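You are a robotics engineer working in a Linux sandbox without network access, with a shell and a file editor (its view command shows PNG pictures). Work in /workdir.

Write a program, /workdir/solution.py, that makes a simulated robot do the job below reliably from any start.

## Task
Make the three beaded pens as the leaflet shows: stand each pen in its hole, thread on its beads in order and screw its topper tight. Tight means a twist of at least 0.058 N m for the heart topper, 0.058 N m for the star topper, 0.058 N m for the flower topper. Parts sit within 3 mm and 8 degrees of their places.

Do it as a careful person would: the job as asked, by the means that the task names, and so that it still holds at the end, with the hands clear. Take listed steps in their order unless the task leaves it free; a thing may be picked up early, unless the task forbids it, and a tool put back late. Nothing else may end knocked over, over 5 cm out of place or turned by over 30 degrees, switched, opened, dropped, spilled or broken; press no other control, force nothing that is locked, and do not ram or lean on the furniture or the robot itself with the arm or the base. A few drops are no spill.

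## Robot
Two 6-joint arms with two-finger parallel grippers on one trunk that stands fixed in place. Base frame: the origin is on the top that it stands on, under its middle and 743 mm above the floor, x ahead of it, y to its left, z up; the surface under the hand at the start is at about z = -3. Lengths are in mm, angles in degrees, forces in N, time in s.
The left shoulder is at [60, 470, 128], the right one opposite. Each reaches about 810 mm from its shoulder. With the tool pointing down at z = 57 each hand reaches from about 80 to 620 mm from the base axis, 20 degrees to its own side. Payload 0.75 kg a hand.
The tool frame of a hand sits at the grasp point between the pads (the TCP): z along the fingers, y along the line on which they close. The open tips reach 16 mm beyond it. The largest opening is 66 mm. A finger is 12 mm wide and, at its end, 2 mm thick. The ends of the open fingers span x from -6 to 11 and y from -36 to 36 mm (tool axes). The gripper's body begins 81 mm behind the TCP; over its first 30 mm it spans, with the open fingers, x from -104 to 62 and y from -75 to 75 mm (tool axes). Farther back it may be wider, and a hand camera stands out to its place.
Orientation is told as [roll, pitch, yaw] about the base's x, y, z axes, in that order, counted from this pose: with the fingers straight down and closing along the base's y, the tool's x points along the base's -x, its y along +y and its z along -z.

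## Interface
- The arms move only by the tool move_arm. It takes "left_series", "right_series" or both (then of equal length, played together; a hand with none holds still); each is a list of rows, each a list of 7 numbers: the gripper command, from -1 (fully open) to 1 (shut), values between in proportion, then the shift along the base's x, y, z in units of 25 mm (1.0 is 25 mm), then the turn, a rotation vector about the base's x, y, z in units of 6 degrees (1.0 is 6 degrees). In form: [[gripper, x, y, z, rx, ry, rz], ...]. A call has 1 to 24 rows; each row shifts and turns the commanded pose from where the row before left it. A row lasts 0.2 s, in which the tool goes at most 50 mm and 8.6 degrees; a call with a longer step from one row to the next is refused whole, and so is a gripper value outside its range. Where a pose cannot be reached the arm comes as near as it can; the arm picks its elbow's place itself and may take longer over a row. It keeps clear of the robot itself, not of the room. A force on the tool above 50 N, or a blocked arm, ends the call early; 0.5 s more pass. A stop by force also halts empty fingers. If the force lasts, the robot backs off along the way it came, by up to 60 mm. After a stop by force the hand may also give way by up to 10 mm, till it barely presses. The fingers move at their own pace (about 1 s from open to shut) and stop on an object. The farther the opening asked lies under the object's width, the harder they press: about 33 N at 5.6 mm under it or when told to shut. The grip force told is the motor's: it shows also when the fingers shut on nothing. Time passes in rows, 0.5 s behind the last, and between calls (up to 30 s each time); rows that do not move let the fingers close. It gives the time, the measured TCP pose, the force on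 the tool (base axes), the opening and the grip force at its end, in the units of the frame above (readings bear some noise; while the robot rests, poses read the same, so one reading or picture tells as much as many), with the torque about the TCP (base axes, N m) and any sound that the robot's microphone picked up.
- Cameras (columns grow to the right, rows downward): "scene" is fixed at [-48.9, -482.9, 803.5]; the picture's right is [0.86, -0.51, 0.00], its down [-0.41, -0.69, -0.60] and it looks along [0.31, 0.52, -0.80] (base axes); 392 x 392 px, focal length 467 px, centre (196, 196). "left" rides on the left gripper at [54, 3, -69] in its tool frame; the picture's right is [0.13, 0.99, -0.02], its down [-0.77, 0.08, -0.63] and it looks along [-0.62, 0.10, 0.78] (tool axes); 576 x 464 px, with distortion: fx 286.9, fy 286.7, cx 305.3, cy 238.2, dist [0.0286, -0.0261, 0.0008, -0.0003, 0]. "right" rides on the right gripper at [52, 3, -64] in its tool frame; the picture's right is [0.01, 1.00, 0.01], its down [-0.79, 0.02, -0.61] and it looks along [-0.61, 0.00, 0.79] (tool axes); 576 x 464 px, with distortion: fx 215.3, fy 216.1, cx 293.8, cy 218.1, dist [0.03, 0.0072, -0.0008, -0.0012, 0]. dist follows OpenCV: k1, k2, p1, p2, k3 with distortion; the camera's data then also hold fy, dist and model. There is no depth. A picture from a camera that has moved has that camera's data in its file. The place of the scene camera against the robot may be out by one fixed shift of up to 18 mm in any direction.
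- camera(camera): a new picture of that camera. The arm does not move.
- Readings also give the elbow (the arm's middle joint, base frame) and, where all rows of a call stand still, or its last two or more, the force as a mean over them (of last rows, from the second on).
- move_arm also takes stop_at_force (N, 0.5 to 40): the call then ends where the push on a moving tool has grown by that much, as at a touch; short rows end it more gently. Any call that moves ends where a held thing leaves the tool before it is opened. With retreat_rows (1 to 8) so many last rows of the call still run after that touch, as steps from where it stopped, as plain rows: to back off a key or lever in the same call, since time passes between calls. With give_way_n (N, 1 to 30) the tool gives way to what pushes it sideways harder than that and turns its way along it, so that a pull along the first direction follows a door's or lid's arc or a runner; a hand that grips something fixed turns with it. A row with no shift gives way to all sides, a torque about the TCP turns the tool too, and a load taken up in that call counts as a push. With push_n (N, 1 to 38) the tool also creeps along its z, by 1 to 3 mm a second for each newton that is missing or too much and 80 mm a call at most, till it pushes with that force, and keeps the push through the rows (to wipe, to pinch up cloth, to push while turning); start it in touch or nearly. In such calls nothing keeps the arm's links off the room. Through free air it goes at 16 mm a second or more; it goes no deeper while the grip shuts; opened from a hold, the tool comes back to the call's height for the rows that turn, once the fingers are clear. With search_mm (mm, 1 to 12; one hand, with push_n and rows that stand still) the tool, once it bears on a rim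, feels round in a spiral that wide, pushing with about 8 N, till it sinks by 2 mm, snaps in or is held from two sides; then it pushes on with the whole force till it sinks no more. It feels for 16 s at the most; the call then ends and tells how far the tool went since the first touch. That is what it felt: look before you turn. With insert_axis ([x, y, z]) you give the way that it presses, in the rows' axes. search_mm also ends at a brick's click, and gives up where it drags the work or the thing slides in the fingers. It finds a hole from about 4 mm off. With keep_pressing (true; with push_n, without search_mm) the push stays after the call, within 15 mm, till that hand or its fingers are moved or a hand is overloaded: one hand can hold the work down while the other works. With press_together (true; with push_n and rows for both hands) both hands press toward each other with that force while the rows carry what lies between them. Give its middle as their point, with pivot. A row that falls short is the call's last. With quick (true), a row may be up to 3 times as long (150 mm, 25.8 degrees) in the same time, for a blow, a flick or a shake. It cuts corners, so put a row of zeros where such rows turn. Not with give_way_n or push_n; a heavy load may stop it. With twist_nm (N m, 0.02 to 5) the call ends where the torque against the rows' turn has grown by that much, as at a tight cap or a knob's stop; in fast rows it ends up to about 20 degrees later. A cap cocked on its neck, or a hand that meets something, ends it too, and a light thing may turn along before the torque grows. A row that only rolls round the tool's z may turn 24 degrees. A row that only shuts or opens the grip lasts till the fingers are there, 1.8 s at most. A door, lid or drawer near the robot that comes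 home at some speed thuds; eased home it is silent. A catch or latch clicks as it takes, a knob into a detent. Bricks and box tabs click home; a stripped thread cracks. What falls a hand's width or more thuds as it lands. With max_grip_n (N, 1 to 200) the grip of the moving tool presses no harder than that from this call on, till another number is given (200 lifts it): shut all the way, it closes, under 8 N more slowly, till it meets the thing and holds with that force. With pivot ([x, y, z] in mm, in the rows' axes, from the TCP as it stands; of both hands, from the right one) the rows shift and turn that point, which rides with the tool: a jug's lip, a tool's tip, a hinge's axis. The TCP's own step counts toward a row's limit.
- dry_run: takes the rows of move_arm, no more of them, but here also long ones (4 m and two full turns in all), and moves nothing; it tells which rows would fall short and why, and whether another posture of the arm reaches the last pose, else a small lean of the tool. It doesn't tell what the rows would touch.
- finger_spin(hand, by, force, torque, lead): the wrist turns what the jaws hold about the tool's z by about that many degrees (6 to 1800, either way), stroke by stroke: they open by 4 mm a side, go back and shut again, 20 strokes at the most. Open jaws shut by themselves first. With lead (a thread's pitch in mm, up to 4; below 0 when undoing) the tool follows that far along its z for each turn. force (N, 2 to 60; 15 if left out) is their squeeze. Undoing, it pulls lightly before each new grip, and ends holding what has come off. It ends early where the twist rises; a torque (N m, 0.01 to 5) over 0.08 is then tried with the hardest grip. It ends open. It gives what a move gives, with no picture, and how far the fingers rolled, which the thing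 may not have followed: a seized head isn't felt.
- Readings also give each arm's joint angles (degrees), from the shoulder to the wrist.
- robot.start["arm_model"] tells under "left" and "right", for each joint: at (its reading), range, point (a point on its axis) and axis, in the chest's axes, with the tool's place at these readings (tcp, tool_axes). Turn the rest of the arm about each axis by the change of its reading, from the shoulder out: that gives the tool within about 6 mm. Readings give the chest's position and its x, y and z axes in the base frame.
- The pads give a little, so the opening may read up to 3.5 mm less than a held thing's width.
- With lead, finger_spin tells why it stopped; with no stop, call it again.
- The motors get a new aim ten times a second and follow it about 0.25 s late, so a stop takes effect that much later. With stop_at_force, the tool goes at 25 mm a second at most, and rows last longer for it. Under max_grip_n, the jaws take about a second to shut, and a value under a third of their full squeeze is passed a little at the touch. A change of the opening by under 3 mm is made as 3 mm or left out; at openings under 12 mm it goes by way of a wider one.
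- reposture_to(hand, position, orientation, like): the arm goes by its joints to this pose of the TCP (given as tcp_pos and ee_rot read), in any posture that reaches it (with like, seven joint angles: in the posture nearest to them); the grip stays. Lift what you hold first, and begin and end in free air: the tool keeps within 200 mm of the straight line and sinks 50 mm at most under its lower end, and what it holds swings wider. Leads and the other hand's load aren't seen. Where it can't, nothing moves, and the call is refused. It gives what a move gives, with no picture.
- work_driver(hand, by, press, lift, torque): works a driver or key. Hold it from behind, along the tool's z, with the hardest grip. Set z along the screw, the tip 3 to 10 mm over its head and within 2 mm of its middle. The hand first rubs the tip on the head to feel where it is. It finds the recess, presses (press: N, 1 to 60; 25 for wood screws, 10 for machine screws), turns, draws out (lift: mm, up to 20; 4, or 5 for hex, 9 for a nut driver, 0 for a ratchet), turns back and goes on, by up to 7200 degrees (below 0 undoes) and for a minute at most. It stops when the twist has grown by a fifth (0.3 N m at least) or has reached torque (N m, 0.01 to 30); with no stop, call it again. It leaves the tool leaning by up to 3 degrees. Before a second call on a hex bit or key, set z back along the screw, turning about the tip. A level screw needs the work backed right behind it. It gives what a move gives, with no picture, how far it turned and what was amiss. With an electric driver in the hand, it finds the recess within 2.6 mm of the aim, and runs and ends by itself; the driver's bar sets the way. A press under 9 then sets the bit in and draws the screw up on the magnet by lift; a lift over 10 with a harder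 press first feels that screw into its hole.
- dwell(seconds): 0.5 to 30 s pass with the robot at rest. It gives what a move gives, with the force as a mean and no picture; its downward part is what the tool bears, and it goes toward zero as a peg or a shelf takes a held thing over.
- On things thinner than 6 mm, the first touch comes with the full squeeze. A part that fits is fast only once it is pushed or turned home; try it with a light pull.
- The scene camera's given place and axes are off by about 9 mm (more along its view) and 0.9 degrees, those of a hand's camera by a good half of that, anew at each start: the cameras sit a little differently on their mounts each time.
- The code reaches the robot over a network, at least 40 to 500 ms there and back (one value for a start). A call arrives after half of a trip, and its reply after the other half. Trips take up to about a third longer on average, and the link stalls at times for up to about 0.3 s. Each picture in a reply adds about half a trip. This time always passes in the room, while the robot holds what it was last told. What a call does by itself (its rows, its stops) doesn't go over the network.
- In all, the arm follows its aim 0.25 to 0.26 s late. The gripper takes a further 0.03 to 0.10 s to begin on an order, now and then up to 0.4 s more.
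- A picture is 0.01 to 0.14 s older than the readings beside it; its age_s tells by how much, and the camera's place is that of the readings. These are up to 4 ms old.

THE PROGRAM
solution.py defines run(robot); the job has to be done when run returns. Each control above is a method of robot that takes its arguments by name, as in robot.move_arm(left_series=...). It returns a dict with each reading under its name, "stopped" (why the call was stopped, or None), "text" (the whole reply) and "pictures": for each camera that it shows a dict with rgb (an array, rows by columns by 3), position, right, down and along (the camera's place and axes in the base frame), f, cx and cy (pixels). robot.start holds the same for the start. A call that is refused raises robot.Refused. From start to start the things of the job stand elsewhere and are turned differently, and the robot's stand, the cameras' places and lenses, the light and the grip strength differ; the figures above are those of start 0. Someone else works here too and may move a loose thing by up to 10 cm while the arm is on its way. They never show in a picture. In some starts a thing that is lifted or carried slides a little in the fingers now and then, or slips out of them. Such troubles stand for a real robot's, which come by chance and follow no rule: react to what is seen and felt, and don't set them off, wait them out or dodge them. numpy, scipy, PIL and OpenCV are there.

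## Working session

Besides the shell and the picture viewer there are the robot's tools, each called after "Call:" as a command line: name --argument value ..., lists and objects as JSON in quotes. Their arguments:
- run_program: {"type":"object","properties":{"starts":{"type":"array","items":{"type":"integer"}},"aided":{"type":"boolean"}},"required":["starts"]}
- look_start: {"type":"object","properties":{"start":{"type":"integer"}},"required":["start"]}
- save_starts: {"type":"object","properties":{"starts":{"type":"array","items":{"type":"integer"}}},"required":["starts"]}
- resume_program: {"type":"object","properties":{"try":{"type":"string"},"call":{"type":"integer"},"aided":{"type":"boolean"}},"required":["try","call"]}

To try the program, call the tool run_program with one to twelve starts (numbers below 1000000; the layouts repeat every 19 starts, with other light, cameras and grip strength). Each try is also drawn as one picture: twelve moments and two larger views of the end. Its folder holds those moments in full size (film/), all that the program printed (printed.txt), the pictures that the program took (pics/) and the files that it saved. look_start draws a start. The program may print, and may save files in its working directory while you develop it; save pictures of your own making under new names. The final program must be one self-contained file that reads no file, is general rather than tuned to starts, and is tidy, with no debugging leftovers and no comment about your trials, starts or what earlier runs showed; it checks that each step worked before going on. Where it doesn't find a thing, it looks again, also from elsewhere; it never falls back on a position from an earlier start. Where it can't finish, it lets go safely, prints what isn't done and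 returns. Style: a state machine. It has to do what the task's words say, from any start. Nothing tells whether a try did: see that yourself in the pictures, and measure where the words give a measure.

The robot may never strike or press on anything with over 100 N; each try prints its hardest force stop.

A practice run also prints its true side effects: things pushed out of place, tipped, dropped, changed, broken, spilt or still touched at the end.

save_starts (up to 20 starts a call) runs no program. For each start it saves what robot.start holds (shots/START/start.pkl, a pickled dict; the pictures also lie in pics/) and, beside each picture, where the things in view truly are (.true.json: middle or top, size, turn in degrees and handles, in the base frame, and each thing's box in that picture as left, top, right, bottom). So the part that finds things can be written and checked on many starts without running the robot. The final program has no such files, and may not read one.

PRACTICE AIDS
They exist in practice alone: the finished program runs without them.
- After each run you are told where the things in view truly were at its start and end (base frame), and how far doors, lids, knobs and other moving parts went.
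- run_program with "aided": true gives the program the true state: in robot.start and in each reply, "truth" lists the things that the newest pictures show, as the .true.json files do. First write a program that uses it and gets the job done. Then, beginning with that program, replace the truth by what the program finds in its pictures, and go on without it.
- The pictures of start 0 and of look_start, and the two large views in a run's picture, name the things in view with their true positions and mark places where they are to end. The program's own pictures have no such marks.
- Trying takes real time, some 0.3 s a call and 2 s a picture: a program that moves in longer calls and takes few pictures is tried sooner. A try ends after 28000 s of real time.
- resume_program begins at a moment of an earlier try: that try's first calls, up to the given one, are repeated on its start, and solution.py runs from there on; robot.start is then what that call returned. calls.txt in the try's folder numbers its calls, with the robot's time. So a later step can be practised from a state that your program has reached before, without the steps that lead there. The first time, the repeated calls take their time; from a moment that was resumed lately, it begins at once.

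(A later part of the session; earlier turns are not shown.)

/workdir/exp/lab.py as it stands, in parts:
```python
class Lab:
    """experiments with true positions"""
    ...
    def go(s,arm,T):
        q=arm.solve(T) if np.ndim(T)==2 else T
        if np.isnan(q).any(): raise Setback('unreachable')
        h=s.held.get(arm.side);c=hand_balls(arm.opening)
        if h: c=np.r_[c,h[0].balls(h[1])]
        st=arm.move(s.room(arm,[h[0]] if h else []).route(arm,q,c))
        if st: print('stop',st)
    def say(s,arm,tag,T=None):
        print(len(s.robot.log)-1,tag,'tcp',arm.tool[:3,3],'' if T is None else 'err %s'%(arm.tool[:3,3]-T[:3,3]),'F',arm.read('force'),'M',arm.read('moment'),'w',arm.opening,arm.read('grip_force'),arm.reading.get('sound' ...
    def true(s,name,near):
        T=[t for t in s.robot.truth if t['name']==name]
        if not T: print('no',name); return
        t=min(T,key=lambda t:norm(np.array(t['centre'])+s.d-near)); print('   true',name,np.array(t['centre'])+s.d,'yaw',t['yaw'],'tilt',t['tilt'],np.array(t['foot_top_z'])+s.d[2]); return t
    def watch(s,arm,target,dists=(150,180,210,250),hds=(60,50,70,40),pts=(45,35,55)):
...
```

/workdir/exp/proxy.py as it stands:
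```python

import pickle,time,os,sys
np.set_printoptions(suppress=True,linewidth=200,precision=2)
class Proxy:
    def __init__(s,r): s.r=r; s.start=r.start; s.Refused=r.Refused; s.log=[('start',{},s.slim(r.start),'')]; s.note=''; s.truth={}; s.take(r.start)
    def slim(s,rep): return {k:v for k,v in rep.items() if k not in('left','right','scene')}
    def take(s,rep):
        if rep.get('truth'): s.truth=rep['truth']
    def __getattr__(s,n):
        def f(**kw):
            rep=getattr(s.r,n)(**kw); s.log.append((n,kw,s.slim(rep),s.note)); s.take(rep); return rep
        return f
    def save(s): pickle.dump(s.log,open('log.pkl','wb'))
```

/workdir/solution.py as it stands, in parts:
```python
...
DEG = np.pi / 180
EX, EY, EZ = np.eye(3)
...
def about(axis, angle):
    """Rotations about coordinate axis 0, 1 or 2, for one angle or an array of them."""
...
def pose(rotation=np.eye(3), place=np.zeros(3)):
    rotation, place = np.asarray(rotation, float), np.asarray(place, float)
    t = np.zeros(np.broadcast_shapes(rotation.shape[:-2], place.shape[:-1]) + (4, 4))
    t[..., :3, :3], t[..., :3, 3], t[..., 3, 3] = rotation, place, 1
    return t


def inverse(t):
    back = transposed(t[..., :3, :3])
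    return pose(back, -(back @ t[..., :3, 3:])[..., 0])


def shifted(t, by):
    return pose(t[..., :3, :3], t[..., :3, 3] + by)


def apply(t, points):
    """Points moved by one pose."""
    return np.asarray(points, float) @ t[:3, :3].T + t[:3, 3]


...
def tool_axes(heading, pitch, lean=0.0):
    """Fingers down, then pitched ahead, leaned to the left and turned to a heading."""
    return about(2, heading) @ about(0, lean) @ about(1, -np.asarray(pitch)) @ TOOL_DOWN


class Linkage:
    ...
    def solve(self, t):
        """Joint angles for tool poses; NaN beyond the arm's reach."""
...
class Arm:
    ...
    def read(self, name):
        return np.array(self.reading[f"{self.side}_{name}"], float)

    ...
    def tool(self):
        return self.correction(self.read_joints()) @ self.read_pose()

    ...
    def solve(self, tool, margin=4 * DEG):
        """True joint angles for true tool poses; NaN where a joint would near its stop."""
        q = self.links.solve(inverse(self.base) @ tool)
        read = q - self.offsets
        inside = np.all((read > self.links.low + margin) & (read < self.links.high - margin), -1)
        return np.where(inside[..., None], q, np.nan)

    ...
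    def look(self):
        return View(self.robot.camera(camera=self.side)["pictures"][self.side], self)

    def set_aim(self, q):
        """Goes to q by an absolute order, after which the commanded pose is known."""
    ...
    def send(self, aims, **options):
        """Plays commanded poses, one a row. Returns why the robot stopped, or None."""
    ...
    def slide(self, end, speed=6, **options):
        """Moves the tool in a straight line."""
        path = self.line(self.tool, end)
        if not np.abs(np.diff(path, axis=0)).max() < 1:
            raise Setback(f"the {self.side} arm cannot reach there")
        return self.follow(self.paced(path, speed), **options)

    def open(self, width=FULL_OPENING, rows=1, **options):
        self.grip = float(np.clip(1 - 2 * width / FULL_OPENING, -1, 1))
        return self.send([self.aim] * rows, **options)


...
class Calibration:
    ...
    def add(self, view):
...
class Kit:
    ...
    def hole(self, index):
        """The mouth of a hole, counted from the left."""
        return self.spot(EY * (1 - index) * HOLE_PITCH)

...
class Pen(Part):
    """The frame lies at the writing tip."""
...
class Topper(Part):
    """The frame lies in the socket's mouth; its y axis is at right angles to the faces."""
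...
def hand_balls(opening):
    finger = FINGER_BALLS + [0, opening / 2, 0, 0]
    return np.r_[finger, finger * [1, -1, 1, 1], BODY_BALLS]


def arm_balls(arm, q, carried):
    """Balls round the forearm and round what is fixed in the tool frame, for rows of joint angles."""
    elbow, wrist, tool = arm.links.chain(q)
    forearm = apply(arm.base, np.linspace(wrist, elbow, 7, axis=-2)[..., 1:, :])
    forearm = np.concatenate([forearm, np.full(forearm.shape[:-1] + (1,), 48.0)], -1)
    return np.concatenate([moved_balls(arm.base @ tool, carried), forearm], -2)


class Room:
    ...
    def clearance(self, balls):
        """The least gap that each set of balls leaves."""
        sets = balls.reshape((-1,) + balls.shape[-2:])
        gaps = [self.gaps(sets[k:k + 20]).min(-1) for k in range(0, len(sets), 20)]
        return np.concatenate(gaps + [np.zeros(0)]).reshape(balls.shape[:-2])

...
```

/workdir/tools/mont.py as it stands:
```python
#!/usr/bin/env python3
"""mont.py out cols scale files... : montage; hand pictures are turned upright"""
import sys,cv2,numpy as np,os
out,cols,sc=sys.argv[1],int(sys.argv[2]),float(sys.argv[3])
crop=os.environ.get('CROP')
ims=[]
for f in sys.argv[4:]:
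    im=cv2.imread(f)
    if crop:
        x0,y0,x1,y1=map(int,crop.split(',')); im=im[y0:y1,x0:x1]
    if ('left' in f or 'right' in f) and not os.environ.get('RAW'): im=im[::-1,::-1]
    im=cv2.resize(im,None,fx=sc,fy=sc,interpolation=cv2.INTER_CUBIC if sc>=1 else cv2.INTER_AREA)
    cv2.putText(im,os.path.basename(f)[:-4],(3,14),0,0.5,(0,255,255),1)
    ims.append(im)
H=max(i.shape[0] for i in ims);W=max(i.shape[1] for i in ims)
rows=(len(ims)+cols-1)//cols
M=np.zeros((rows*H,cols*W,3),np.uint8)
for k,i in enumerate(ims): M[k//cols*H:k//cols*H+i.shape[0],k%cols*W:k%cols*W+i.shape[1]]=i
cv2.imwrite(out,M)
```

View /workdir/tmp/m.png

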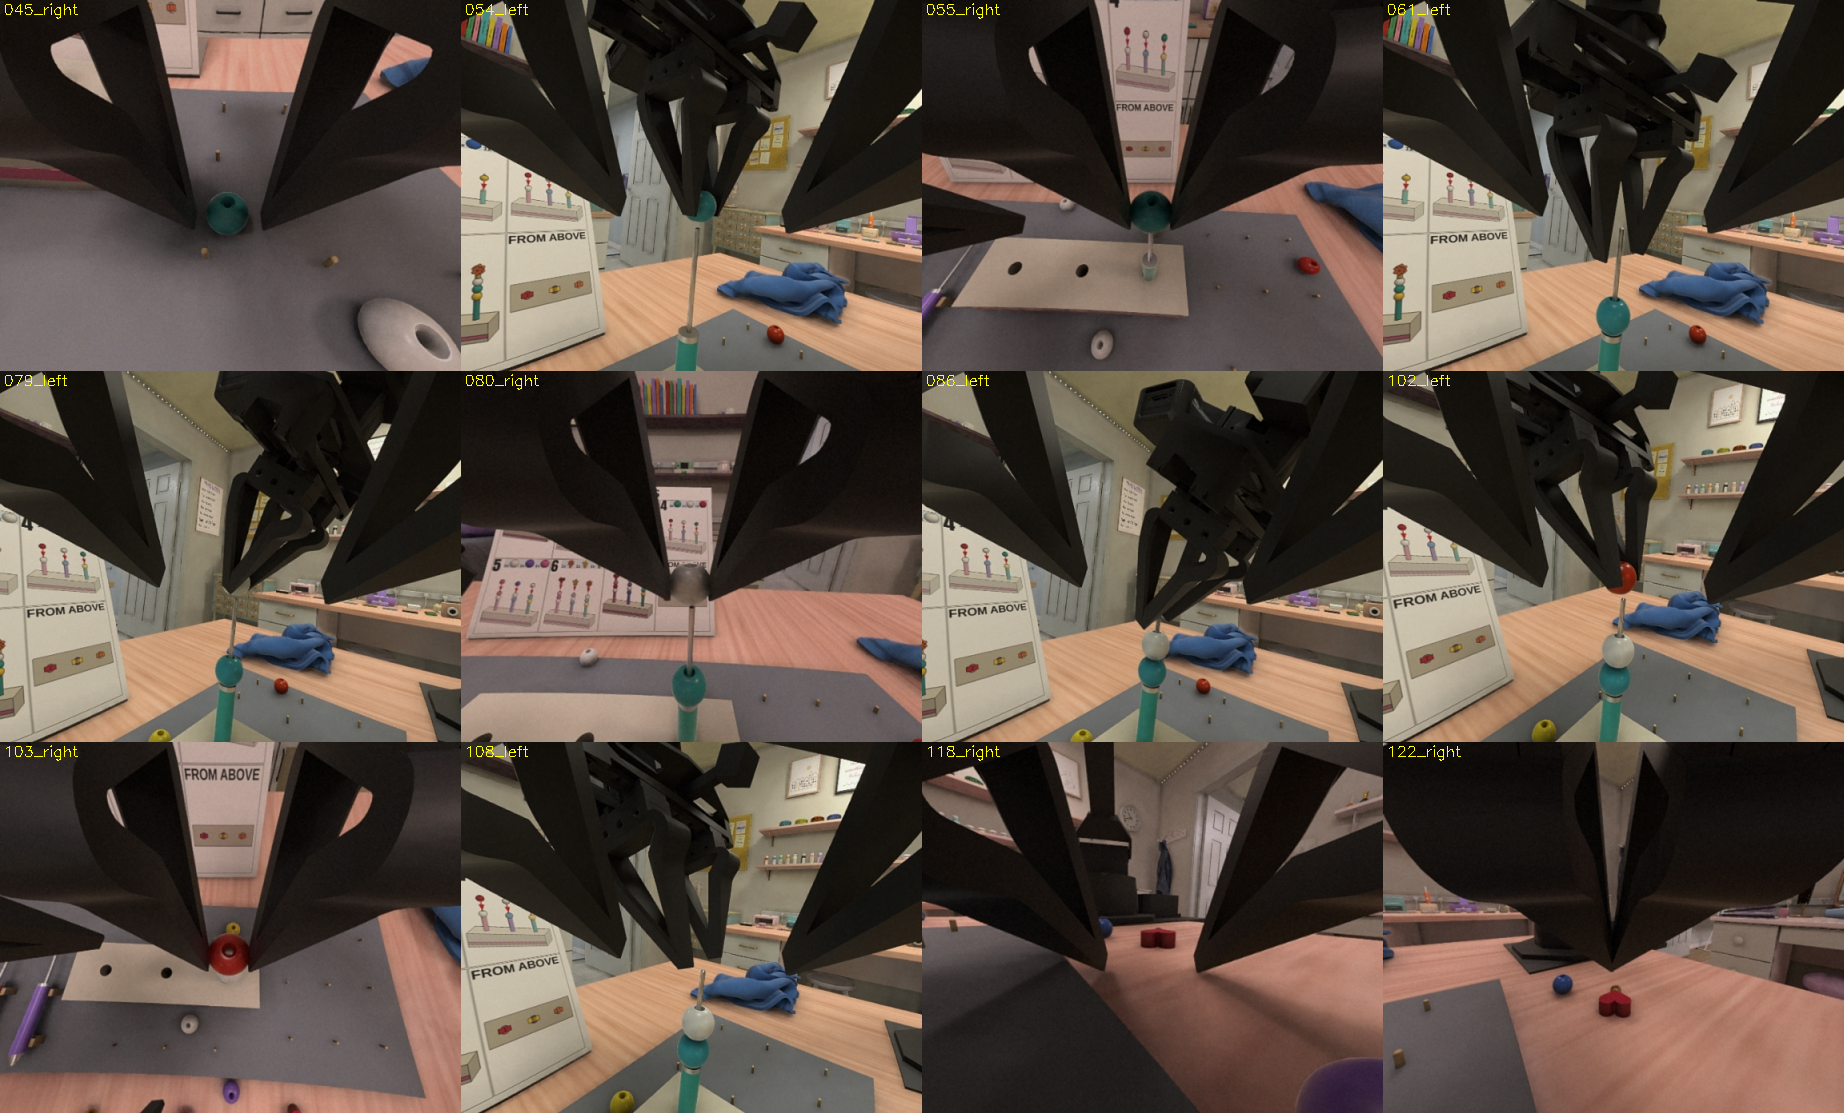

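```bash
cd /workdir && cat >> exp/lab.py <<'E'
    def best(s,arm,tools,carried,skip=(),ups=(0,25)):
        room=s.room(arm,skip);sc=np.full(len(tools),1e9)
        for u in ups:
            q=arm.solve(shifted(tools,u*EZ));ok=np.isfinite(q).all(1);c=np.full(len(tools),-99.)
            c[ok]=np.minimum(room.clearance(arm_balls(arm,q[ok],carried)),6)-np.abs(q[ok,3])-.5*np.abs(q[ok,5])-3*np.maximum(1-q[ok,2],0)-3*np.maximum(.6-q[ok,4],0);sc=np.minimum(sc,c)
        print('best',sc.max().round(1),sc.argmax());return tools[sc.argmax()]
E
cat > exp/e8.py <<'E'
def main(robot):
    lab=Lab(robot,'/workdir/tmp/sv_0.pkl');L,R,kit=lab.L,lab.R,lab.kit;s=kit.scale
    lab.d=kit.frame[:3,3]-[331,-37,54.4]
    R.grip=1;T=R.tool;R.set_aim(R.solve(shifted(T,[-2,-1,8])));L.set_aim(L.joints)
    for z in(0,-8,-15,-22):
        R.slide(shifted(T,[-2.4,-1.3,z]),3);lab.say(R,'in',shifted(T,[-2.4,-1.3,z]))
    R.open(34,2);R.slide(shifted(T,[-2,-1,5]));L.look();tip=kit.hole(2)+106.5*s*EZ;lab.true('red bead',tip);lab.true('teal pen',tip)
    pen=Pen('teal',pose(place=kit.hole(2)-36*s*EZ+[.5,-1,0]),s);lab.parts=[pen]
    lab.go(L,L.rest);c=np.array([165,-197,4]);yaw=141;R.open(46)
    for _ in range(2):
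        ax=about(2,(yaw-90)*DEG)[:,0];t=Topper('heart',pose(np.c_[np.cross(EZ,ax),EZ,ax],c+lab.d-ax*16.5*s),s);t.frame[2,3]=kit.table+6*s
        A=tool_axes((yaw+90)*DEG,42*DEG);gp=np.array([1.5,0,12]);T=pose(A,t.at(25)+1.5*EZ-A@gp)
        lab.go(R,shifted(T,30*EZ));R.look();tr=lab.true('heart topper',0);c=np.array(tr['centre']);yaw=tr['yaw']
    R.slide(T);R.look()
    R.open(0,2);lab.say(R,'shut',T);G=inverse(R.tool)@t.frame;G[1,3]=0;lab.held['right']=(t,G);R.slide(shifted(R.tool,60*EZ));R.look();lab.true('heart topper',0)
    spot=np.array([275,-180,kit.board])
    P=lab.best(R,pose(about(2,np.arange(36)*10*DEG),spot)@inverse(G),hand_balls(46))
    def at(z): return shifted(P,z*EZ)
    lab.go(R,at(25));R.slide(at(3));R.look();lab.true('heart topper',0);R.slide(at(-0.5),2);lab.say(R,'down',at(0));R.open(46,2);lab.held={};R.slide(at(50));R.look();lab.true('heart topper',0)
E
cat src/*.py exp/proxy.py exp/survey.py exp/lab.py exp/e8.py > solution.py; sed -n 77,82p runs/015_start0/calls.txt
```

```text
77 163.3 s move_arm
78 165.4 s move_arm
79 165.5 s camera
80 165.7 s camera
81 167.4 s move_arm
82 169.2 s move_arm
```

Call:
resume_program --try "015_start0" --call 78 --aided true

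```text
start 0: the program ran to its end; ended at 229 s after 31 calls; force stops 0; side effects: none; picture: runs/016_start0/film.png
truly, at the start (base frame, mm): pink pen middle [311.0, 182.0, 25.0], turned -92.0 degrees; white bead middle [230.0, -261.0, 20.0], turned -2.0 degrees; red bead middle [354.0, -315.0, 20.0], turned 25.0 degrees; pink bead middle [169.0, -64.0, 7.0], turned -93.0 degrees; purple pen middle [309.0, 126.0, 25.0], turned -92.0 degrees; blue bead middle [153.0, -289.0, 7.0], turned -149.0 degrees; white bead middle [441.0, 24.0, 20.0], turned 5.0 degrees; purple bead middle [198.0, -118.0, 7.0], turned 102.0 degrees; teal pen middle [313.0, 238.0, 25.0], turned -92.0 degrees; yellow bead middle [401.0, -120.0, 20.0], turned 160.0 degrees; teal bead middle [275.0, -204.0, 20.0], turned -23.0 degrees; white bead middle [272.0, -64.0, 20.0], turned -142.0 degrees; heart topper middle [165.0, -197.0, 4.0], turned 141.0 degrees; star topper middle [161.0, 51.0, 4.0], turned -112.0 degrees; flower topper middle [144.0, -48.0, 4.0], turned 99.0 degrees; pen stand middle [331.0, -37.0, 32.0], turned -92.0 degrees
truly, at the end (base frame, mm): pink pen middle [311.0, 182.0, 25.0], turned -92.0 degrees; white bead middle [327.0, -112.0, 132.0], turned -6.0 degrees; red bead middle [326.0, -112.0, 151.0], turned 26.0 degrees; pink bead middle [169.0, -64.0, 7.0], turned -93.0 degrees; purple pen middle [309.0, 126.0, 25.0], turned -92.0 degrees; blue bead middle [153.0, -289.0, 7.0], turned -149.0 degrees; white bead middle [441.0, 24.0, 20.0], turned 5.0 degrees; purple bead middle [198.0, -118.0, 7.0], turned 102.0 degrees; teal pen middle [328.0, -111.0, 92.0], turned -148.0 degrees; yellow bead middle [401.0, -120.0, 20.0], turned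 160.0 degrees; teal bead middle [328.0, -112.0, 113.0], turned -22.0 degrees; white bead middle [272.0, -64.0, 20.0], turned -142.0 degrees; heart topper middle [271.0, -180.0, 28.0], turned -120.0 degrees; star topper middle [161.0, 51.0, 4.0], turned -112.0 degrees; flower topper middle [144.0, -48.0, 4.0], turned 99.0 degrees; pen stand middle [332.0, -38.0, 32.0], turned -92.0 degrees
3 in tcp [ 335.02 -112.84  191.21] err [-0.28 -0.73 -0.  ] F [18.8 18.4  5.7] M [-0.27  0.29  0.09] w 20.2 32.8  
4 in tcp [ 335.27 -112.04  181.81] err [-0.02  0.08 -1.41] F [15.7 14.7  4.3] M [-0.2   0.3   0.09] w 20.2 33.2  
5 in tcp [ 335.09 -112.29  177.3 ] err [-0.21 -0.17  1.08] F [14.4 13.9  3.7] M [-0.21  0.27  0.07] w 20.2 32.8  
6 in tcp [ 335.23 -112.07  168.89] err [-0.06  0.05 -0.32] F [ 5.5  5.6 -1.4] M [ 0.24 -0.12 -0.11] w 20.2 33.1  
   true red bead [ 330.37 -112.14  152.14] yaw 26.0 tilt 2 [142.14 162.14]
   true teal pen [ 332.37 -111.14   93.14] yaw -148.0 tilt 2 [ 17.14 168.14]
   true heart topper [ 128.37 -236.14    5.14] yaw 137.0 tilt 90 [-1.86 11.14]
   true heart topper [ 128.37 -236.14    5.14] yaw 137.0 tilt 90 [-1.86 11.14]
20 shut tcp [ 139.23 -225.03   16.3 ] err [-0.01 -0.55  0.33] F [-3.2 -6.8  8.3] M [ 0.24 -0.42  0.  ] w 27.4 33.1  
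   true heart topper [ 129.37 -235.14   65.14] yaw 137.0 tilt 90 [59.14 72.14]
best 4.9 24
   true heart topper [ 275.37 -180.14   31.14] yaw -120.0 tilt 0 [14.14 49.14]
28 down tcp [ 285.58 -186.16   44.28] err [ 0.41 -0.28  0.29] F [ 0.5 -1.   6.9] M [-0.17  0.12  0.16] w 27.4 33.0  
   true heart topper [ 275.37 -180.14   29.14] yaw -120.0 tilt 0 [11.14 46.14]
```

```bash
cd /workdir && cat > exp/e8.py <<'E'
def main(robot):
    lab=Lab(robot,'/workdir/tmp/sv_0.pkl');L,R,kit=lab.L,lab.R,lab.kit;s=kit.scale
    lab.d=kit.frame[:3,3]-[331,-37,54.4]
    for a in(L,R): a.set_aim(a.joints)
    pen=Pen('teal',pose(place=kit.hole(2)-36*s*EZ+[.5,-1,0]),s)
    t=Topper('heart',pose(about(2,-120*DEG),[275.2,-180.2,kit.board]),s);lab.parts=[pen,t]
    A=tool_axes(60*DEG,0);T=pose(A,t.at(17)-A@[0,0,16.3])
    R.open(30);lab.go(R,shifted(T,30*EZ));R.slide(T);R.look();R.open(0,2);lab.say(R,'shut',T);G=inverse(R.tool)@t.frame;G[1,3]=0;lab.held['right']=(t,G);R.slide(shifted(R.tool,40*EZ))
    tip=np.array([329.8,-112.2,168.5])
    def at(z): return pose(A,tip+z*EZ-A@G[:3,3])
    lab.go(R,at(25));lab.watch(L,tip);R.slide(at(3));lab.say(R,'hover',at(3));L.look();R.look();lab.true('heart topper',tip);print('mine',apply(R.tool@G,16.5*s*EZ));lab.true('red bead',tip)
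    for z in(-1,-3,-6,-10):
        R.slide(at(z),2);lab.say(R,'in %d'%z,at(z));L.look();lab.true('heart topper',tip)
    for i in range(2):
        R.reading=robot.finger_spin(hand='right',by=360,force=15,torque=.07,lead=.5);print(R.reading['text'][:300].split('t:')[0],'|',R.reading['text'][-300:].split('chest axes')[-1]);lab.say(R,'spin');L.look();lab.true('heart topper',tip);lab.true('teal pen',tip);lab.true('red bead',tip)
E
cat src/*.py exp/proxy.py exp/survey.py exp/lab.py exp/e8.py > solution.py; tail -1 runs/016_start0/calls.txt
```

```text
109 228.9 s camera
```

Call:
resume_program --try "016_start0" --call 108 --aided true

```text
start 0: the program ran to its end; ended at 287 s after 27 calls; force stops 0; side effects: none; picture: runs/017_start0/film.png
truly, at the start (base frame, mm): pink pen middle [311.0, 182.0, 25.0], turned -92.0 degrees; white bead middle [230.0, -261.0, 20.0], turned -2.0 degrees; red bead middle [354.0, -315.0, 20.0], turned 25.0 degrees; pink bead middle [169.0, -64.0, 7.0], turned -93.0 degrees; purple pen middle [309.0, 126.0, 25.0], turned -92.0 degrees; blue bead middle [153.0, -289.0, 7.0], turned -149.0 degrees; white bead middle [441.0, 24.0, 20.0], turned 5.0 degrees; purple bead middle [198.0, -118.0, 7.0], turned 102.0 degrees; teal pen middle [313.0, 238.0, 25.0], turned -92.0 degrees; yellow bead middle [401.0, -120.0, 20.0], turned 160.0 degrees; teal bead middle [275.0, -204.0, 20.0], turned -23.0 degrees; white bead middle [272.0, -64.0, 20.0], turned -142.0 degrees; heart topper middle [165.0, -197.0, 4.0], turned 141.0 degrees; star topper middle [161.0, 51.0, 4.0], turned -112.0 degrees; flower topper middle [144.0, -48.0, 4.0], turned 99.0 degrees; pen stand middle [331.0, -37.0, 32.0], turned -92.0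 degrees
truly, at the end (base frame, mm): pink pen middle [311.0, 182.0, 25.0], turned -92.0 degrees; white bead middle [330.0, -107.0, 132.0], turned -5.0 degrees; red bead middle [330.0, -106.0, 151.0], turned 23.0 degrees; pink bead middle [169.0, -64.0, 7.0], turned -93.0 degrees; purple pen middle [309.0, 125.0, 25.0], turned -92.0 degrees; blue bead middle [153.0, -289.0, 7.0], turned -149.0 degrees; white bead middle [441.0, 24.0, 20.0], turned 5.0 degrees; purple bead middle [198.0, -118.0, 7.0], turned 102.0 degrees; teal pen middle [330.0, -109.0, 92.0], turned -148.0 degrees; yellow bead middle [401.0, -120.0, 20.0], turned 160.0 degrees; teal bead middle [329.0, -107.0, 113.0], turned -22.0 degrees; white bead middle [272.0, -64.0, 20.0], turned -142.0 degrees; heart topper middle [335.0, -248.0, 16.0], turned 33.0 degrees; star topper middle [161.0, 51.0, 4.0], turned -112.0 degrees; flower topper middle [144.0, -48.0, 4.0], turned 99.0 degrees; pen stand middle [332.0, -38.0, 32.0], turned -92.0 degrees
8 shut tcp [ 281.21 -172.45   60.96] err [ 6.01  7.75 15.68] F [ 1.1  3.3 22.5] M [ 0.6  -0.71  0.12] w 11.5 33.1  
13 hover tcp [ 336.09 -101.57  220.32] err [ 0.09 -0.12 -0.6 ] F [14.9 18.5  8.8] M [-0.33  0.17  0.  ] w 11.5 32.8  
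   true heart topper [ 330.37 -111.14  189.14] yaw -120.0 tilt 4 [170.14 207.14]
mine [ 330.47 -111.64  188.42]
   true red bead [ 331.37 -113.14  152.14] yaw 25.0 tilt 2 [142.14 162.14]
16 in -1 tcp [ 336.11 -101.48  217.33] err [ 0.1  -0.03  0.41] F [14.8 17.6  8.9] M [-0.36  0.14  0.01] w 11.5 33.1  
   true heart topper [ 330.37 -111.14  186.14] yaw -120.0 tilt 4 [167.14 204.14]
18 in -3 tcp [ 335.92 -101.78  217.26] err [-0.09 -0.33  2.34] F [13.6 17.5 10.2] M [-0.4   0.15 -0.04] w 11.5 32.6  
   true heart topper [ 330.37 -111.14  185.14] yaw -120.0 tilt 4 [167.14 204.14]
20 in -6 tcp [ 336.32 -101.08  216.89] err [0.31 0.37 4.97] F [ 6.9  7.9 19.5] M [-0.46  0.33  0.04] w 11.5 33.4  
   true heart topper [ 331.37 -110.14  185.14] yaw -120.0 tilt 3 [167.14 203.14]
22 in -10 tcp [ 336.51 -100.09  216.4 ] err [0.5  1.36 8.47] F [ 8.8 13.4 24.1] M [-0.63  0.17 -0.06] w 11.5 33.1  
   true heart topper [ 331.37 -110.14  185.14] yaw -120.0 tilt 5 [166.14 204.14]
 | : [[1.0, 0.0, 0.0], [0.0, 1.0, 0.0], [0.0, 0.0, 1.0]]
fingers rolled: 26.0
strokes: 1
stopped: the grip shut on nothing
24 spin tcp [ 338.51 -103.9   218.39]  F [ 0.4  0.2 -0.7] M [-0.23  0.03 -0.01] w 0.0 25.8  the grip shut on nothing
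   true heart topper [ 339.37 -248.14   17.14] yaw 33.0 tilt 90 [11.14 24.14]
   true teal pen [ 334.37 -109.14   93.14] yaw -148.0 tilt 2 [ 17.14 168.14]
   true red bead [ 334.37 -106.14  152.14] yaw 23.0 tilt 2 [142.14 162.14]
 | : [[1.0, 0.0, 0.0], [0.0, 1.0, 0.0], [0.0, 0.0, 1.0]]
fingers rolled: 0.0
strokes: 0
stopped: the jaws are shut, and hold nothing
26 spin tcp [ 338.51 -103.9   218.39]  F [0.2 0.5 0.7] M [-0.22  0.03 -0.01] w 0.0 26.3  the jaws are shut, and hold nothing
   true heart topper [ 339.37 -248.14   17.14] yaw 33.0 tilt 90 [11.14 24.14]
   true teal pen [ 334.37 -109.14   93.14] yaw -148.0 tilt 2 [ 17.14 168.14]
   true red bead [ 334.37 -106.14  152.14] yaw 23.0 tilt 2 [142.14 162.14]
```

```bash
cd /workdir && python3 - <<'E'
s=open('exp/e8.py').read()
s=s.replace("A=tool_axes(60*DEG,0);T=pose(A,t.at(17)-A@[0,0,16.3])","A=tool_axes(60*DEG,25*DEG);T=pose(A,t.at(17)-A@[0,0,16.3]);lab.best(R,T[None],hand_balls(30),[t])")
s=s.replace("    tip=np.array([329.8","""    T=shifted(T,[-20,-50,-.3]);lab.go(R,shifted(T,20*EZ));R.slide(T,3);R.open(30,2);R.slide(shifted(T,30*EZ));lab.held={};t.frame=shifted(t.frame,[-20,-50,0])
    A=tool_axes(60*DEG,0);T=pose(A,t.at(16)-A@[0,0,16.3]);lab.go(R,shifted(T,30*EZ));R.slide(T);R.look();lab.true('heart topper',0);print(t.at(16.5));R.open(0,2);lab.say(R,'shut',T);G=inverse(R.tool)@t.frame;G[1,3]=0;lab.held['right']=(t,G);R.slide(shifted(R.tool,40*EZ))
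    tip=np.array([329.8""")
s=s.replace("329.8,-112.2","330.3,-112.7")
s=s.replace("    for i in range(2):\n","""    R.slide(R.tool)
    for i in range(4):
        R.send([pose(about(2,-k*7.5*DEG)@R.aim[:3,:3],R.aim[:3,3]) for k in range(1,5)]);lab.say(R,'turn');L.look();lab.true('heart topper',tip);lab.true('teal pen',tip)
    for i in range(2):
""")
open('exp/e8.py','w').write(s)
E
cat src/*.py exp/proxy.py exp/survey.py exp/lab.py exp/e8.py > solution.py
```

```text
(no output)
```

Call:
resume_program --try "016_start0" --call 108 --aided true

```text
start 0: the program ran to its end; ended at 363 s after 44 calls; force stops 0; side effects: the hand isn't clear of topper heart; picture: runs/018_start0/film.png
truly, at the start (base frame, mm): pink pen middle [311.0, 182.0, 25.0], turned -92.0 degrees; white bead middle [230.0, -261.0, 20.0], turned -2.0 degrees; red bead middle [354.0, -315.0, 20.0], turned 25.0 degrees; pink bead middle [169.0, -64.0, 7.0], turned -93.0 degrees; purple pen middle [309.0, 126.0, 25.0], turned -92.0 degrees; blue bead middle [153.0, -289.0, 7.0], turned -149.0 degrees; white bead middle [441.0, 24.0, 20.0], turned 5.0 degrees; purple bead middle [198.0, -118.0, 7.0], turned 102.0 degrees; teal pen middle [313.0, 238.0, 25.0], turned -92.0 degrees; yellow bead middle [401.0, -120.0, 20.0], turned 160.0 degrees; teal bead middle [275.0, -204.0, 20.0], turned -23.0 degrees; white bead middle [272.0, -64.0, 20.0], turned -142.0 degrees; heart topper middle [165.0, -197.0, 4.0], turned 141.0 degrees; star topper middle [161.0, 51.0, 4.0], turned -112.0 degrees; flower topper middle [144.0, -48.0, 4.0], turned 99.0 degrees; pen stand middle [331.0, -37.0, 32.0], turned -92.0 degrees
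truly, at the end (base frame, mm): pink pen middle [311.0, 182.0, 25.0], turned -92.0 degrees; white bead middle [326.0, -111.0, 132.0], turned -88.0 degrees; red bead middle [325.0, -112.0, 151.0], turned -62.0 degrees; pink bead middle [169.0, -64.0, 7.0], turned -93.0 degrees; purple pen middle [309.0, 125.0, 25.0], turned -92.0 degrees; blue bead middle [153.0, -289.0, 7.0], turned -149.0 degrees; white bead middle [441.0, 24.0, 20.0], turned 5.0 degrees; purple bead middle [198.0, -118.0, 7.0], turned 102.0 degrees; teal pen middle [327.0, -111.0, 92.0], turned 122.0 degrees; yellow bead middle [401.0, -120.0, 20.0], turned 160.0 degrees; teal bead middle [327.0, -111.0, 113.0], turned -107.0 degrees; white bead middle [272.0, -64.0, 20.0], turned -142.0 degrees; heart topper middle [324.0, -113.0, 181.0], turned 113.0 degrees; star topper middle [161.0, 51.0, 4.0], turned -112.0 degrees; flower topper middle [144.0, -48.0, 4.0], turned 99.0 degrees; pen stand middle [332.0, -39.0, 32.0], turned -92.0 degrees
]
26 in -3 tcp [ 330.87 -113.01  198.84] err [ 0.38 -0.65  0.15] F [13.4 16.6  6.4] M [-0.38  0.16  0.  ] w 11.5 33.4  
   true heart topper [ 331.37 -112.14  183.14] yaw -120.0 tilt 0 [165.14 201.14]
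28 in -6 tcp [ 330.88 -112.51  197.87] err [ 0.38 -0.15  2.18] F [13.6 16.5  7.7] M [-0.44  0.12 -0.02] w 11.5 32.9  
   true heart topper [ 331.37 -112.14  182.14] yaw -120.0 tilt 1 [164.14 200.14]
30 in -10 tcp [ 330.59 -112.82  197.59] err [ 0.1  -0.45  5.91] F [ 8.8  9.4 14.9] M [-0.5   0.3   0.04] w 11.5 32.7  
   true heart topper [ 331.37 -112.14  182.14] yaw -120.0 tilt 1 [164.14 200.14]
33 turn tcp [ 328.77 -112.18  197.56]  F [ 7.1  8.  11.1] M [-0.39  0.36  0.05] w 11.5 33.0  
   true heart topper [ 330.37 -112.14  182.14] yaw -150.0 tilt 2 [164.14 200.14]
   true teal pen [ 332.37 -111.14   92.14] yaw -149.0 tilt 1 [ 17.14 168.14]
35 turn tcp [ 327.97 -111.25  197.41]  F [4.7 7.  9.8] M [-0.32  0.56  0.06] w 11.5 32.7  
   true heart topper [ 329.37 -111.14  182.14] yaw -180.0 tilt 2 [164.14 200.14]
   true teal pen [ 332.37 -110.14   92.14] yaw -149.0 tilt 2 [ 17.14 168.14]
37 turn tcp [ 327.05 -110.21  197.55]  F [-0.8  0.3  1.2] M [0.11 0.33 0.04] w 11.5 33.1  
   true heart topper [ 328.37 -110.14  182.14] yaw 151.0 tilt 2 [164.14 200.14]
   true teal pen [ 331.37 -111.14   93.14] yaw -150.0 tilt 2 [ 17.14 168.14]
39 turn tcp [ 326.74 -109.85  197.63]  F [-6.5 -5.8 -3.8] M [0.8  0.05 0.02] w 11.5 33.3  
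   true heart topper [ 328.37 -110.14  182.14] yaw 120.0 tilt 2 [164.14 200.14]
   true teal pen [ 331.37 -111.14   93.14] yaw -152.0 tilt 2 [ 17.14 168.14]
 | : [[1.0, 0.0, 0.0], [0.0, 1.0, 0.0], [0.0, 0.0, 1.0]]
fingers rolled: 74.0
strokes: 4
stopped: the arm has no room for the strokes
41 spin tcp [ 327.07 -111.37  194.83]  F [5.3 8.6 5.7] M [-0.18  0.06  0.06] w 12.2 12.9  the arm has no room for the strokes
   true heart topper [ 328.37 -112.14  182.14] yaw 82.0 tilt 2 [164.14 200.14]
   true teal pen [ 331.37 -111.14   92.14] yaw -174.0 tilt 2 [ 17.14 168.14]
   true red bead [ 329.37 -112.14  152.14] yaw -1.0 tilt 2 [142.14 162.14]
 | : [[1.0, 0.0, 0.0], [0.0, 1.0, 0.0], [0.0, 0.0, 1.0]]
fingers rolled: 360.0
strokes: 5
43 spin tcp [ 325.37 -111.45  197.31]  F [0.3 1.4 0.9] M [-0.38  0.12 -0.01] w 20.2 0.1  
   true heart topper [ 328.37 -113.14  182.14] yaw 113.0 tilt 2 [164.14 200.14]
   true teal pen [ 331.37 -111.14   93.14] yaw 122.0 tilt 2 [ 17.14 168.14]
   true red bead [ 329.37 -112.14  152.14] yaw -62.0 tilt 2 [142.14 162.14]
```

```bash
cd /workdir && head -13 runs/018_start0/printed.txt; ls runs/018_start0/pics | grep left.png | tr '\n' ' '; CROP=210,90,400,330 python3 tools/mont.py tmp/m.png 6 1.6 $(ls runs/018_start0/pics/*left.png | grep -v 000_ | tail -11) $(ls runs/018_start0/pics/*right.png | tail -1)
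```

```text
best 5.0 0
8 shut tcp [ 271.26 -185.69   43.94] err [-0.5   0.48  0.18] F [-0.2 -0.5  4.6] M [ 0.04 -0.01 -0.03] w 11.5 32.8  
   true heart topper [ 255.37 -229.14   29.14] yaw -120.0 tilt 0 [11.14 46.14]
[ 255.2  -230.2    28.45]
17 shut tcp [ 255.15 -229.83   44.11] err [-0.05  0.37 -0.11] F [ 0.9 -1.3  4.1] M [-0.02 -0.02  0.03] w 11.5 32.7  
21 hover tcp [ 330.35 -112.58  203.96] err [-0.14 -0.22 -0.72] F [ 9.7 13.5  5.8] M [-0.36  0.18 -0.03] w 11.5 33.3  
   true heart topper [ 331.37 -112.14  188.14] yaw -120.0 tilt 0 [170.14 206.14]
mine [ 330.21 -112.96  188.3 ]
   true red bead [ 330.37 -112.14  152.14] yaw 26.0 tilt 2 [142.14 162.14]
24 in -1 tcp [ 331.17 -112.7   201.15] err [ 0.68 -0.34  0.46] F [12.8 16.8  6.4] M [-0.36  0.15 -0.05] w 11.5 32.9  
   true heart topper [ 331.37 -112.14  185.14] yaw -120.0 tilt 0 [168.14 203.14]
26 in -3 tcp [ 330.87 -113.01  198.84] err [ 0.38 -0.65  0.15] F [13.4 16.6  6.4] M [-0.38  0.16  0.  ] w 11.5 33.4  
   true heart topper [ 331.37 -112.14  183.14] yaw -120.0 tilt 0 [165.14 201.14]
166_left.png 169_left.png 172_left.png 174_left.png 176_left.png 179_left.png 181_left.png 183_left.png 185_left.png 188_left.png 191_left.png 
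```

View /workdir/tmp/m.png

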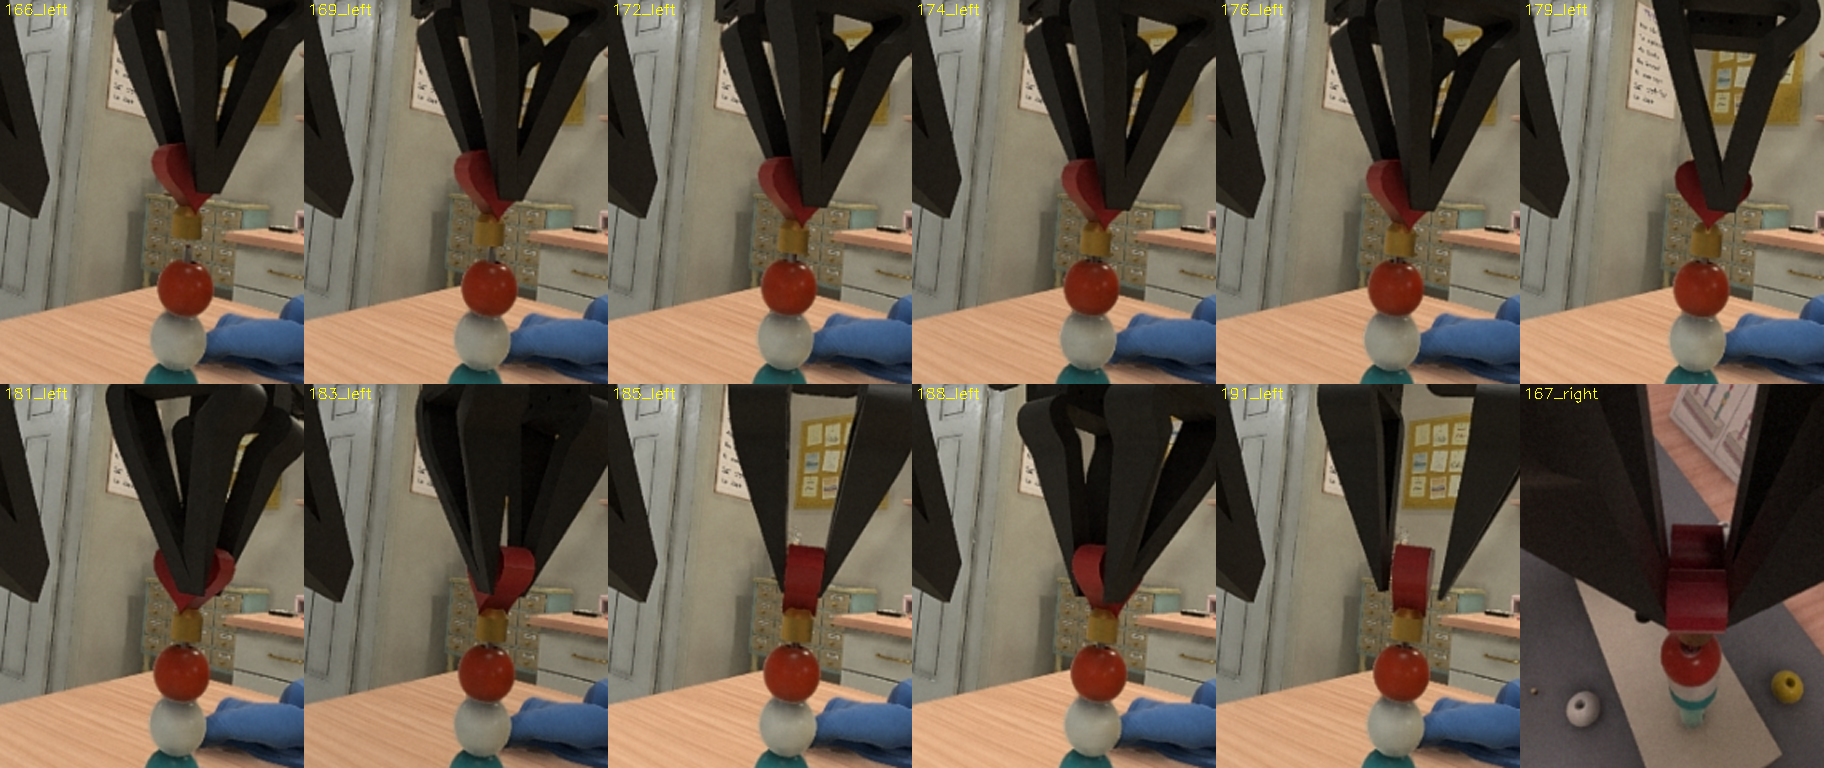

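```bash
cd /workdir
cat > exp/e9.py <<'E'
def main(robot):
    lab=Lab(robot,'/workdir/tmp/sv_0.pkl');L,R,kit=lab.L,lab.R,lab.kit;s=kit.scale
    lab.d=kit.frame[:3,3]-[331,-37,54.4]
    R.grip=0;L.set_aim(L.joints);R.reading=robot.move_arm(right_series=[[0,0,0,0,0,0,0]]*2+[[0,0,0,.5,0,0,0]]*3);R.set_aim(R.joints)
    hole=kit.hole(2)+[.5,-1,0];tip=hole+106.5*s*EZ
    L.look();lab.true('heart topper',tip)
    pen=Pen('teal',pose(place=hole-36*s*EZ),s);lab.parts=[pen]
    B=tool_axes(-55*DEG,68*DEG);T=pose(B,hole+27*EZ-B@[1.5,0,8]);lab.best(L,T[None],hand_balls(30),[pen],(0,))
    L.open(30);lab.go(L,shifted(T,-B[:,2]*40));L.slide(T);L.open(0,2);lab.say(L,'hold',T);L.look();t=lab.true('heart topper',tip)
    R.look();t=lab.true('heart topper',tip);c=np.array(t['centre'])+lab.d;yaw=t['yaw']%180
    for k in range(9):
        A=tool_axes(yaw*DEG,0);T=pose(A,c-A@[0,0,16.3]);
        if k: R.slide(pose(tool_axes((yaw-90)*DEG,0),T[:3,3]+25*EZ),38)
        R.slide(shifted(T,25*EZ),38);R.slide(T);R.open(0,2);M=[];S=set()
        for i in range(12):
            R.send([pose(about(2,-j*7.5*DEG)@R.aim[:3,:3],R.aim[:3,3]-EZ*(4 if i==0 else 0)) for j in (1,2)]);M.append(int(round(100*R.read('moment')[2])))
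            for key in R.reading:
                if 'sound' in key or 'hear' in key or 'micro' in key: S.add((i,str(R.reading[key])))
        R.look();t=[x for x in robot.truth if x['name']=='heart topper'][0];p=[x for x in robot.truth if x['name']=='teal pen']
        print(k,M,S,R.tool[:3,3],t['centre'],t['yaw'],t['foot_top_z'],p and p[0]['yaw'],len(robot.log)-1)
        R.open(30,2);R.slide(shifted(R.tool,25*EZ));c=np.array(t['centre'])+lab.d;yaw=t['yaw']%180
E
cat src/*.py exp/proxy.py exp/survey.py exp/lab.py exp/e9.py > solution.py; sed -n 135,139p runs/018_start0/calls.txt
```

```text
135 281.8 s camera
136 283.1 s move_arm
137 283.2 s camera
138 284.9 s move_arm
139 285.1 s camera
```

Call:
resume_program --try "018_start0" --call 136 --aided true

```text
start 0: the program ran to its end; ended at 556 s after 181 calls; force stops 0; side effects: pen teal is still touched; picture: runs/019_start0/film.png
truly, at the start (base frame, mm): pink pen middle [311.0, 182.0, 25.0], turned -92.0 degrees; white bead middle [230.0, -261.0, 20.0], turned -2.0 degrees; red bead middle [354.0, -315.0, 20.0], turned 25.0 degrees; pink bead middle [169.0, -64.0, 7.0], turned -93.0 degrees; purple pen middle [309.0, 126.0, 25.0], turned -92.0 degrees; blue bead middle [153.0, -289.0, 7.0], turned -149.0 degrees; white bead middle [441.0, 24.0, 20.0], turned 5.0 degrees; purple bead middle [198.0, -118.0, 7.0], turned 102.0 degrees; teal pen middle [313.0, 238.0, 25.0], turned -92.0 degrees; yellow bead middle [401.0, -120.0, 20.0], turned 160.0 degrees; teal bead middle [275.0, -204.0, 20.0], turned -23.0 degrees; white bead middle [272.0, -64.0, 20.0], turned -142.0 degrees; heart topper middle [165.0, -197.0, 4.0], turned 141.0 degrees; star topper middle [161.0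, 51.0, 4.0], turned -112.0 degrees; flower topper middle [144.0, -48.0, 4.0], turned 99.0 degrees; pen stand middle [331.0, -37.0, 32.0], turned -92.0 degrees
truly, at the end (base frame, mm): pink pen middle [311.0, 182.0, 25.0], turned -92.0 degrees; white bead middle [326.0, -115.0, 132.0], turned -18.0 degrees; red bead middle [326.0, -114.0, 151.0], turned 17.0 degrees; pink bead middle [169.0, -64.0, 7.0], turned -93.0 degrees; purple pen middle [309.0, 126.0, 25.0], turned -92.0 degrees; blue bead middle [153.0, -289.0, 7.0], turned -149.0 degrees; white bead middle [442.0, 24.0, 20.0], turned 5.0 degrees; purple bead middle [198.0, -118.0, 7.0], turned 102.0 degrees; teal pen middle [327.0, -115.0, 92.0], turned -152.0 degrees; yellow bead middle [401.0, -120.0, 20.0], turned 160.0 degrees; teal bead middle [327.0, -115.0, 113.0], turned -30.0 degrees; white bead middle [272.0, -64.0, 20.0], turned -142.0 degrees; heart topper middle [325.0, -114.0, 178.0], turned -56.0 degrees; star topper middle [161.0, 51.0, 4.0], turned -112.0 degrees; flower topper middle [144.0, -48.0, 4.0], turned 99.0 degrees; pen stand middle [332.0, -44.0, 32.0], turned -93.0 degrees
   true heart topper [ 331.37 -112.14  182.14] yaw -120.0 tilt 1 [164.14 200.14]
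best 1.5 0
8 hold tcp [ 328.93 -104.48   87.37] err [-0.32  0.22  0.45] F [-6.8 12.7  5.3] M [-0.12 -0.08  0.13] w 11.2 33.6  
   true heart topper [ 334.37 -110.14  182.14] yaw -120.0 tilt 1 [164.14 200.14]
   true heart topper [ 334.37 -110.14  182.14] yaw -120.0 tilt 1 [164.14 200.14]
0 [3, 3, 5, 1, 0, 6, 3, 2, 4, 4, 1, 2] set() [ 330.65 -112.48  201.26] [327.0, -113.0, 184.0] 60.0 [166.0, 202.0] -148.0 26
1 [3, 4, 3, 3, 7, 7, 8, 8, 7, 5, 6, 5] set() [ 328.95 -113.47  202.08] [324.0, -116.0, 183.0] -120.0 [165.0, 201.0] -150.0 45
2 [4, 5, 4, 4, 4, 8, 9, 8, 6, 8, 12, 8] set() [ 325.48 -115.98  200.59] [320.0, -120.0, 183.0] 61.0 [164.0, 201.0] -151.0 64
3 [4, 8, 11, 8, 12, 9, 9, 11, 10, 9, 8, 9] set() [ 321.5  -117.46  200.03] [314.0, -126.0, 182.0] -119.0 [163.0, 201.0] -155.0 83
4 [6, -1, 2, 4, 5, 2, 5, 6, 2, 4, 4, 3] set() [ 316.29 -127.11  197.64] [334.0, -113.0, 180.0] -109.0 [162.0, 198.0] -152.0 102
5 [4, 5, 8, 4, 9, 9, 6, 7, 5, 7, 9, 6] set() [ 332.27 -114.01  197.42] [329.0, -114.0, 181.0] 122.0 [163.0, 199.0] -152.0 121
6 [5, 6, 7, 4, 8, 0, 8, 5, 4, 5, 7, 7] set() [ 328.27 -112.79  197.95] [326.0, -115.0, 180.0] -58.0 [162.0, 198.0] -152.0 141
7 [3, 4, 1, 4, 4, 5, 2, 7, 5, 2, 6, 9] set() [ 327.1  -113.39  192.44] [325.0, -115.0, 179.0] 123.0 [161.0, 197.0] -153.0 160
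8 [2, 3, 2, 6, 2, 6, 4, 5, 5, 3, 7, 7] set() [ 325.9  -114.87  193.06] [323.0, -116.0, 179.0] -57.0 [161.0, 197.0] -153.0 179
```

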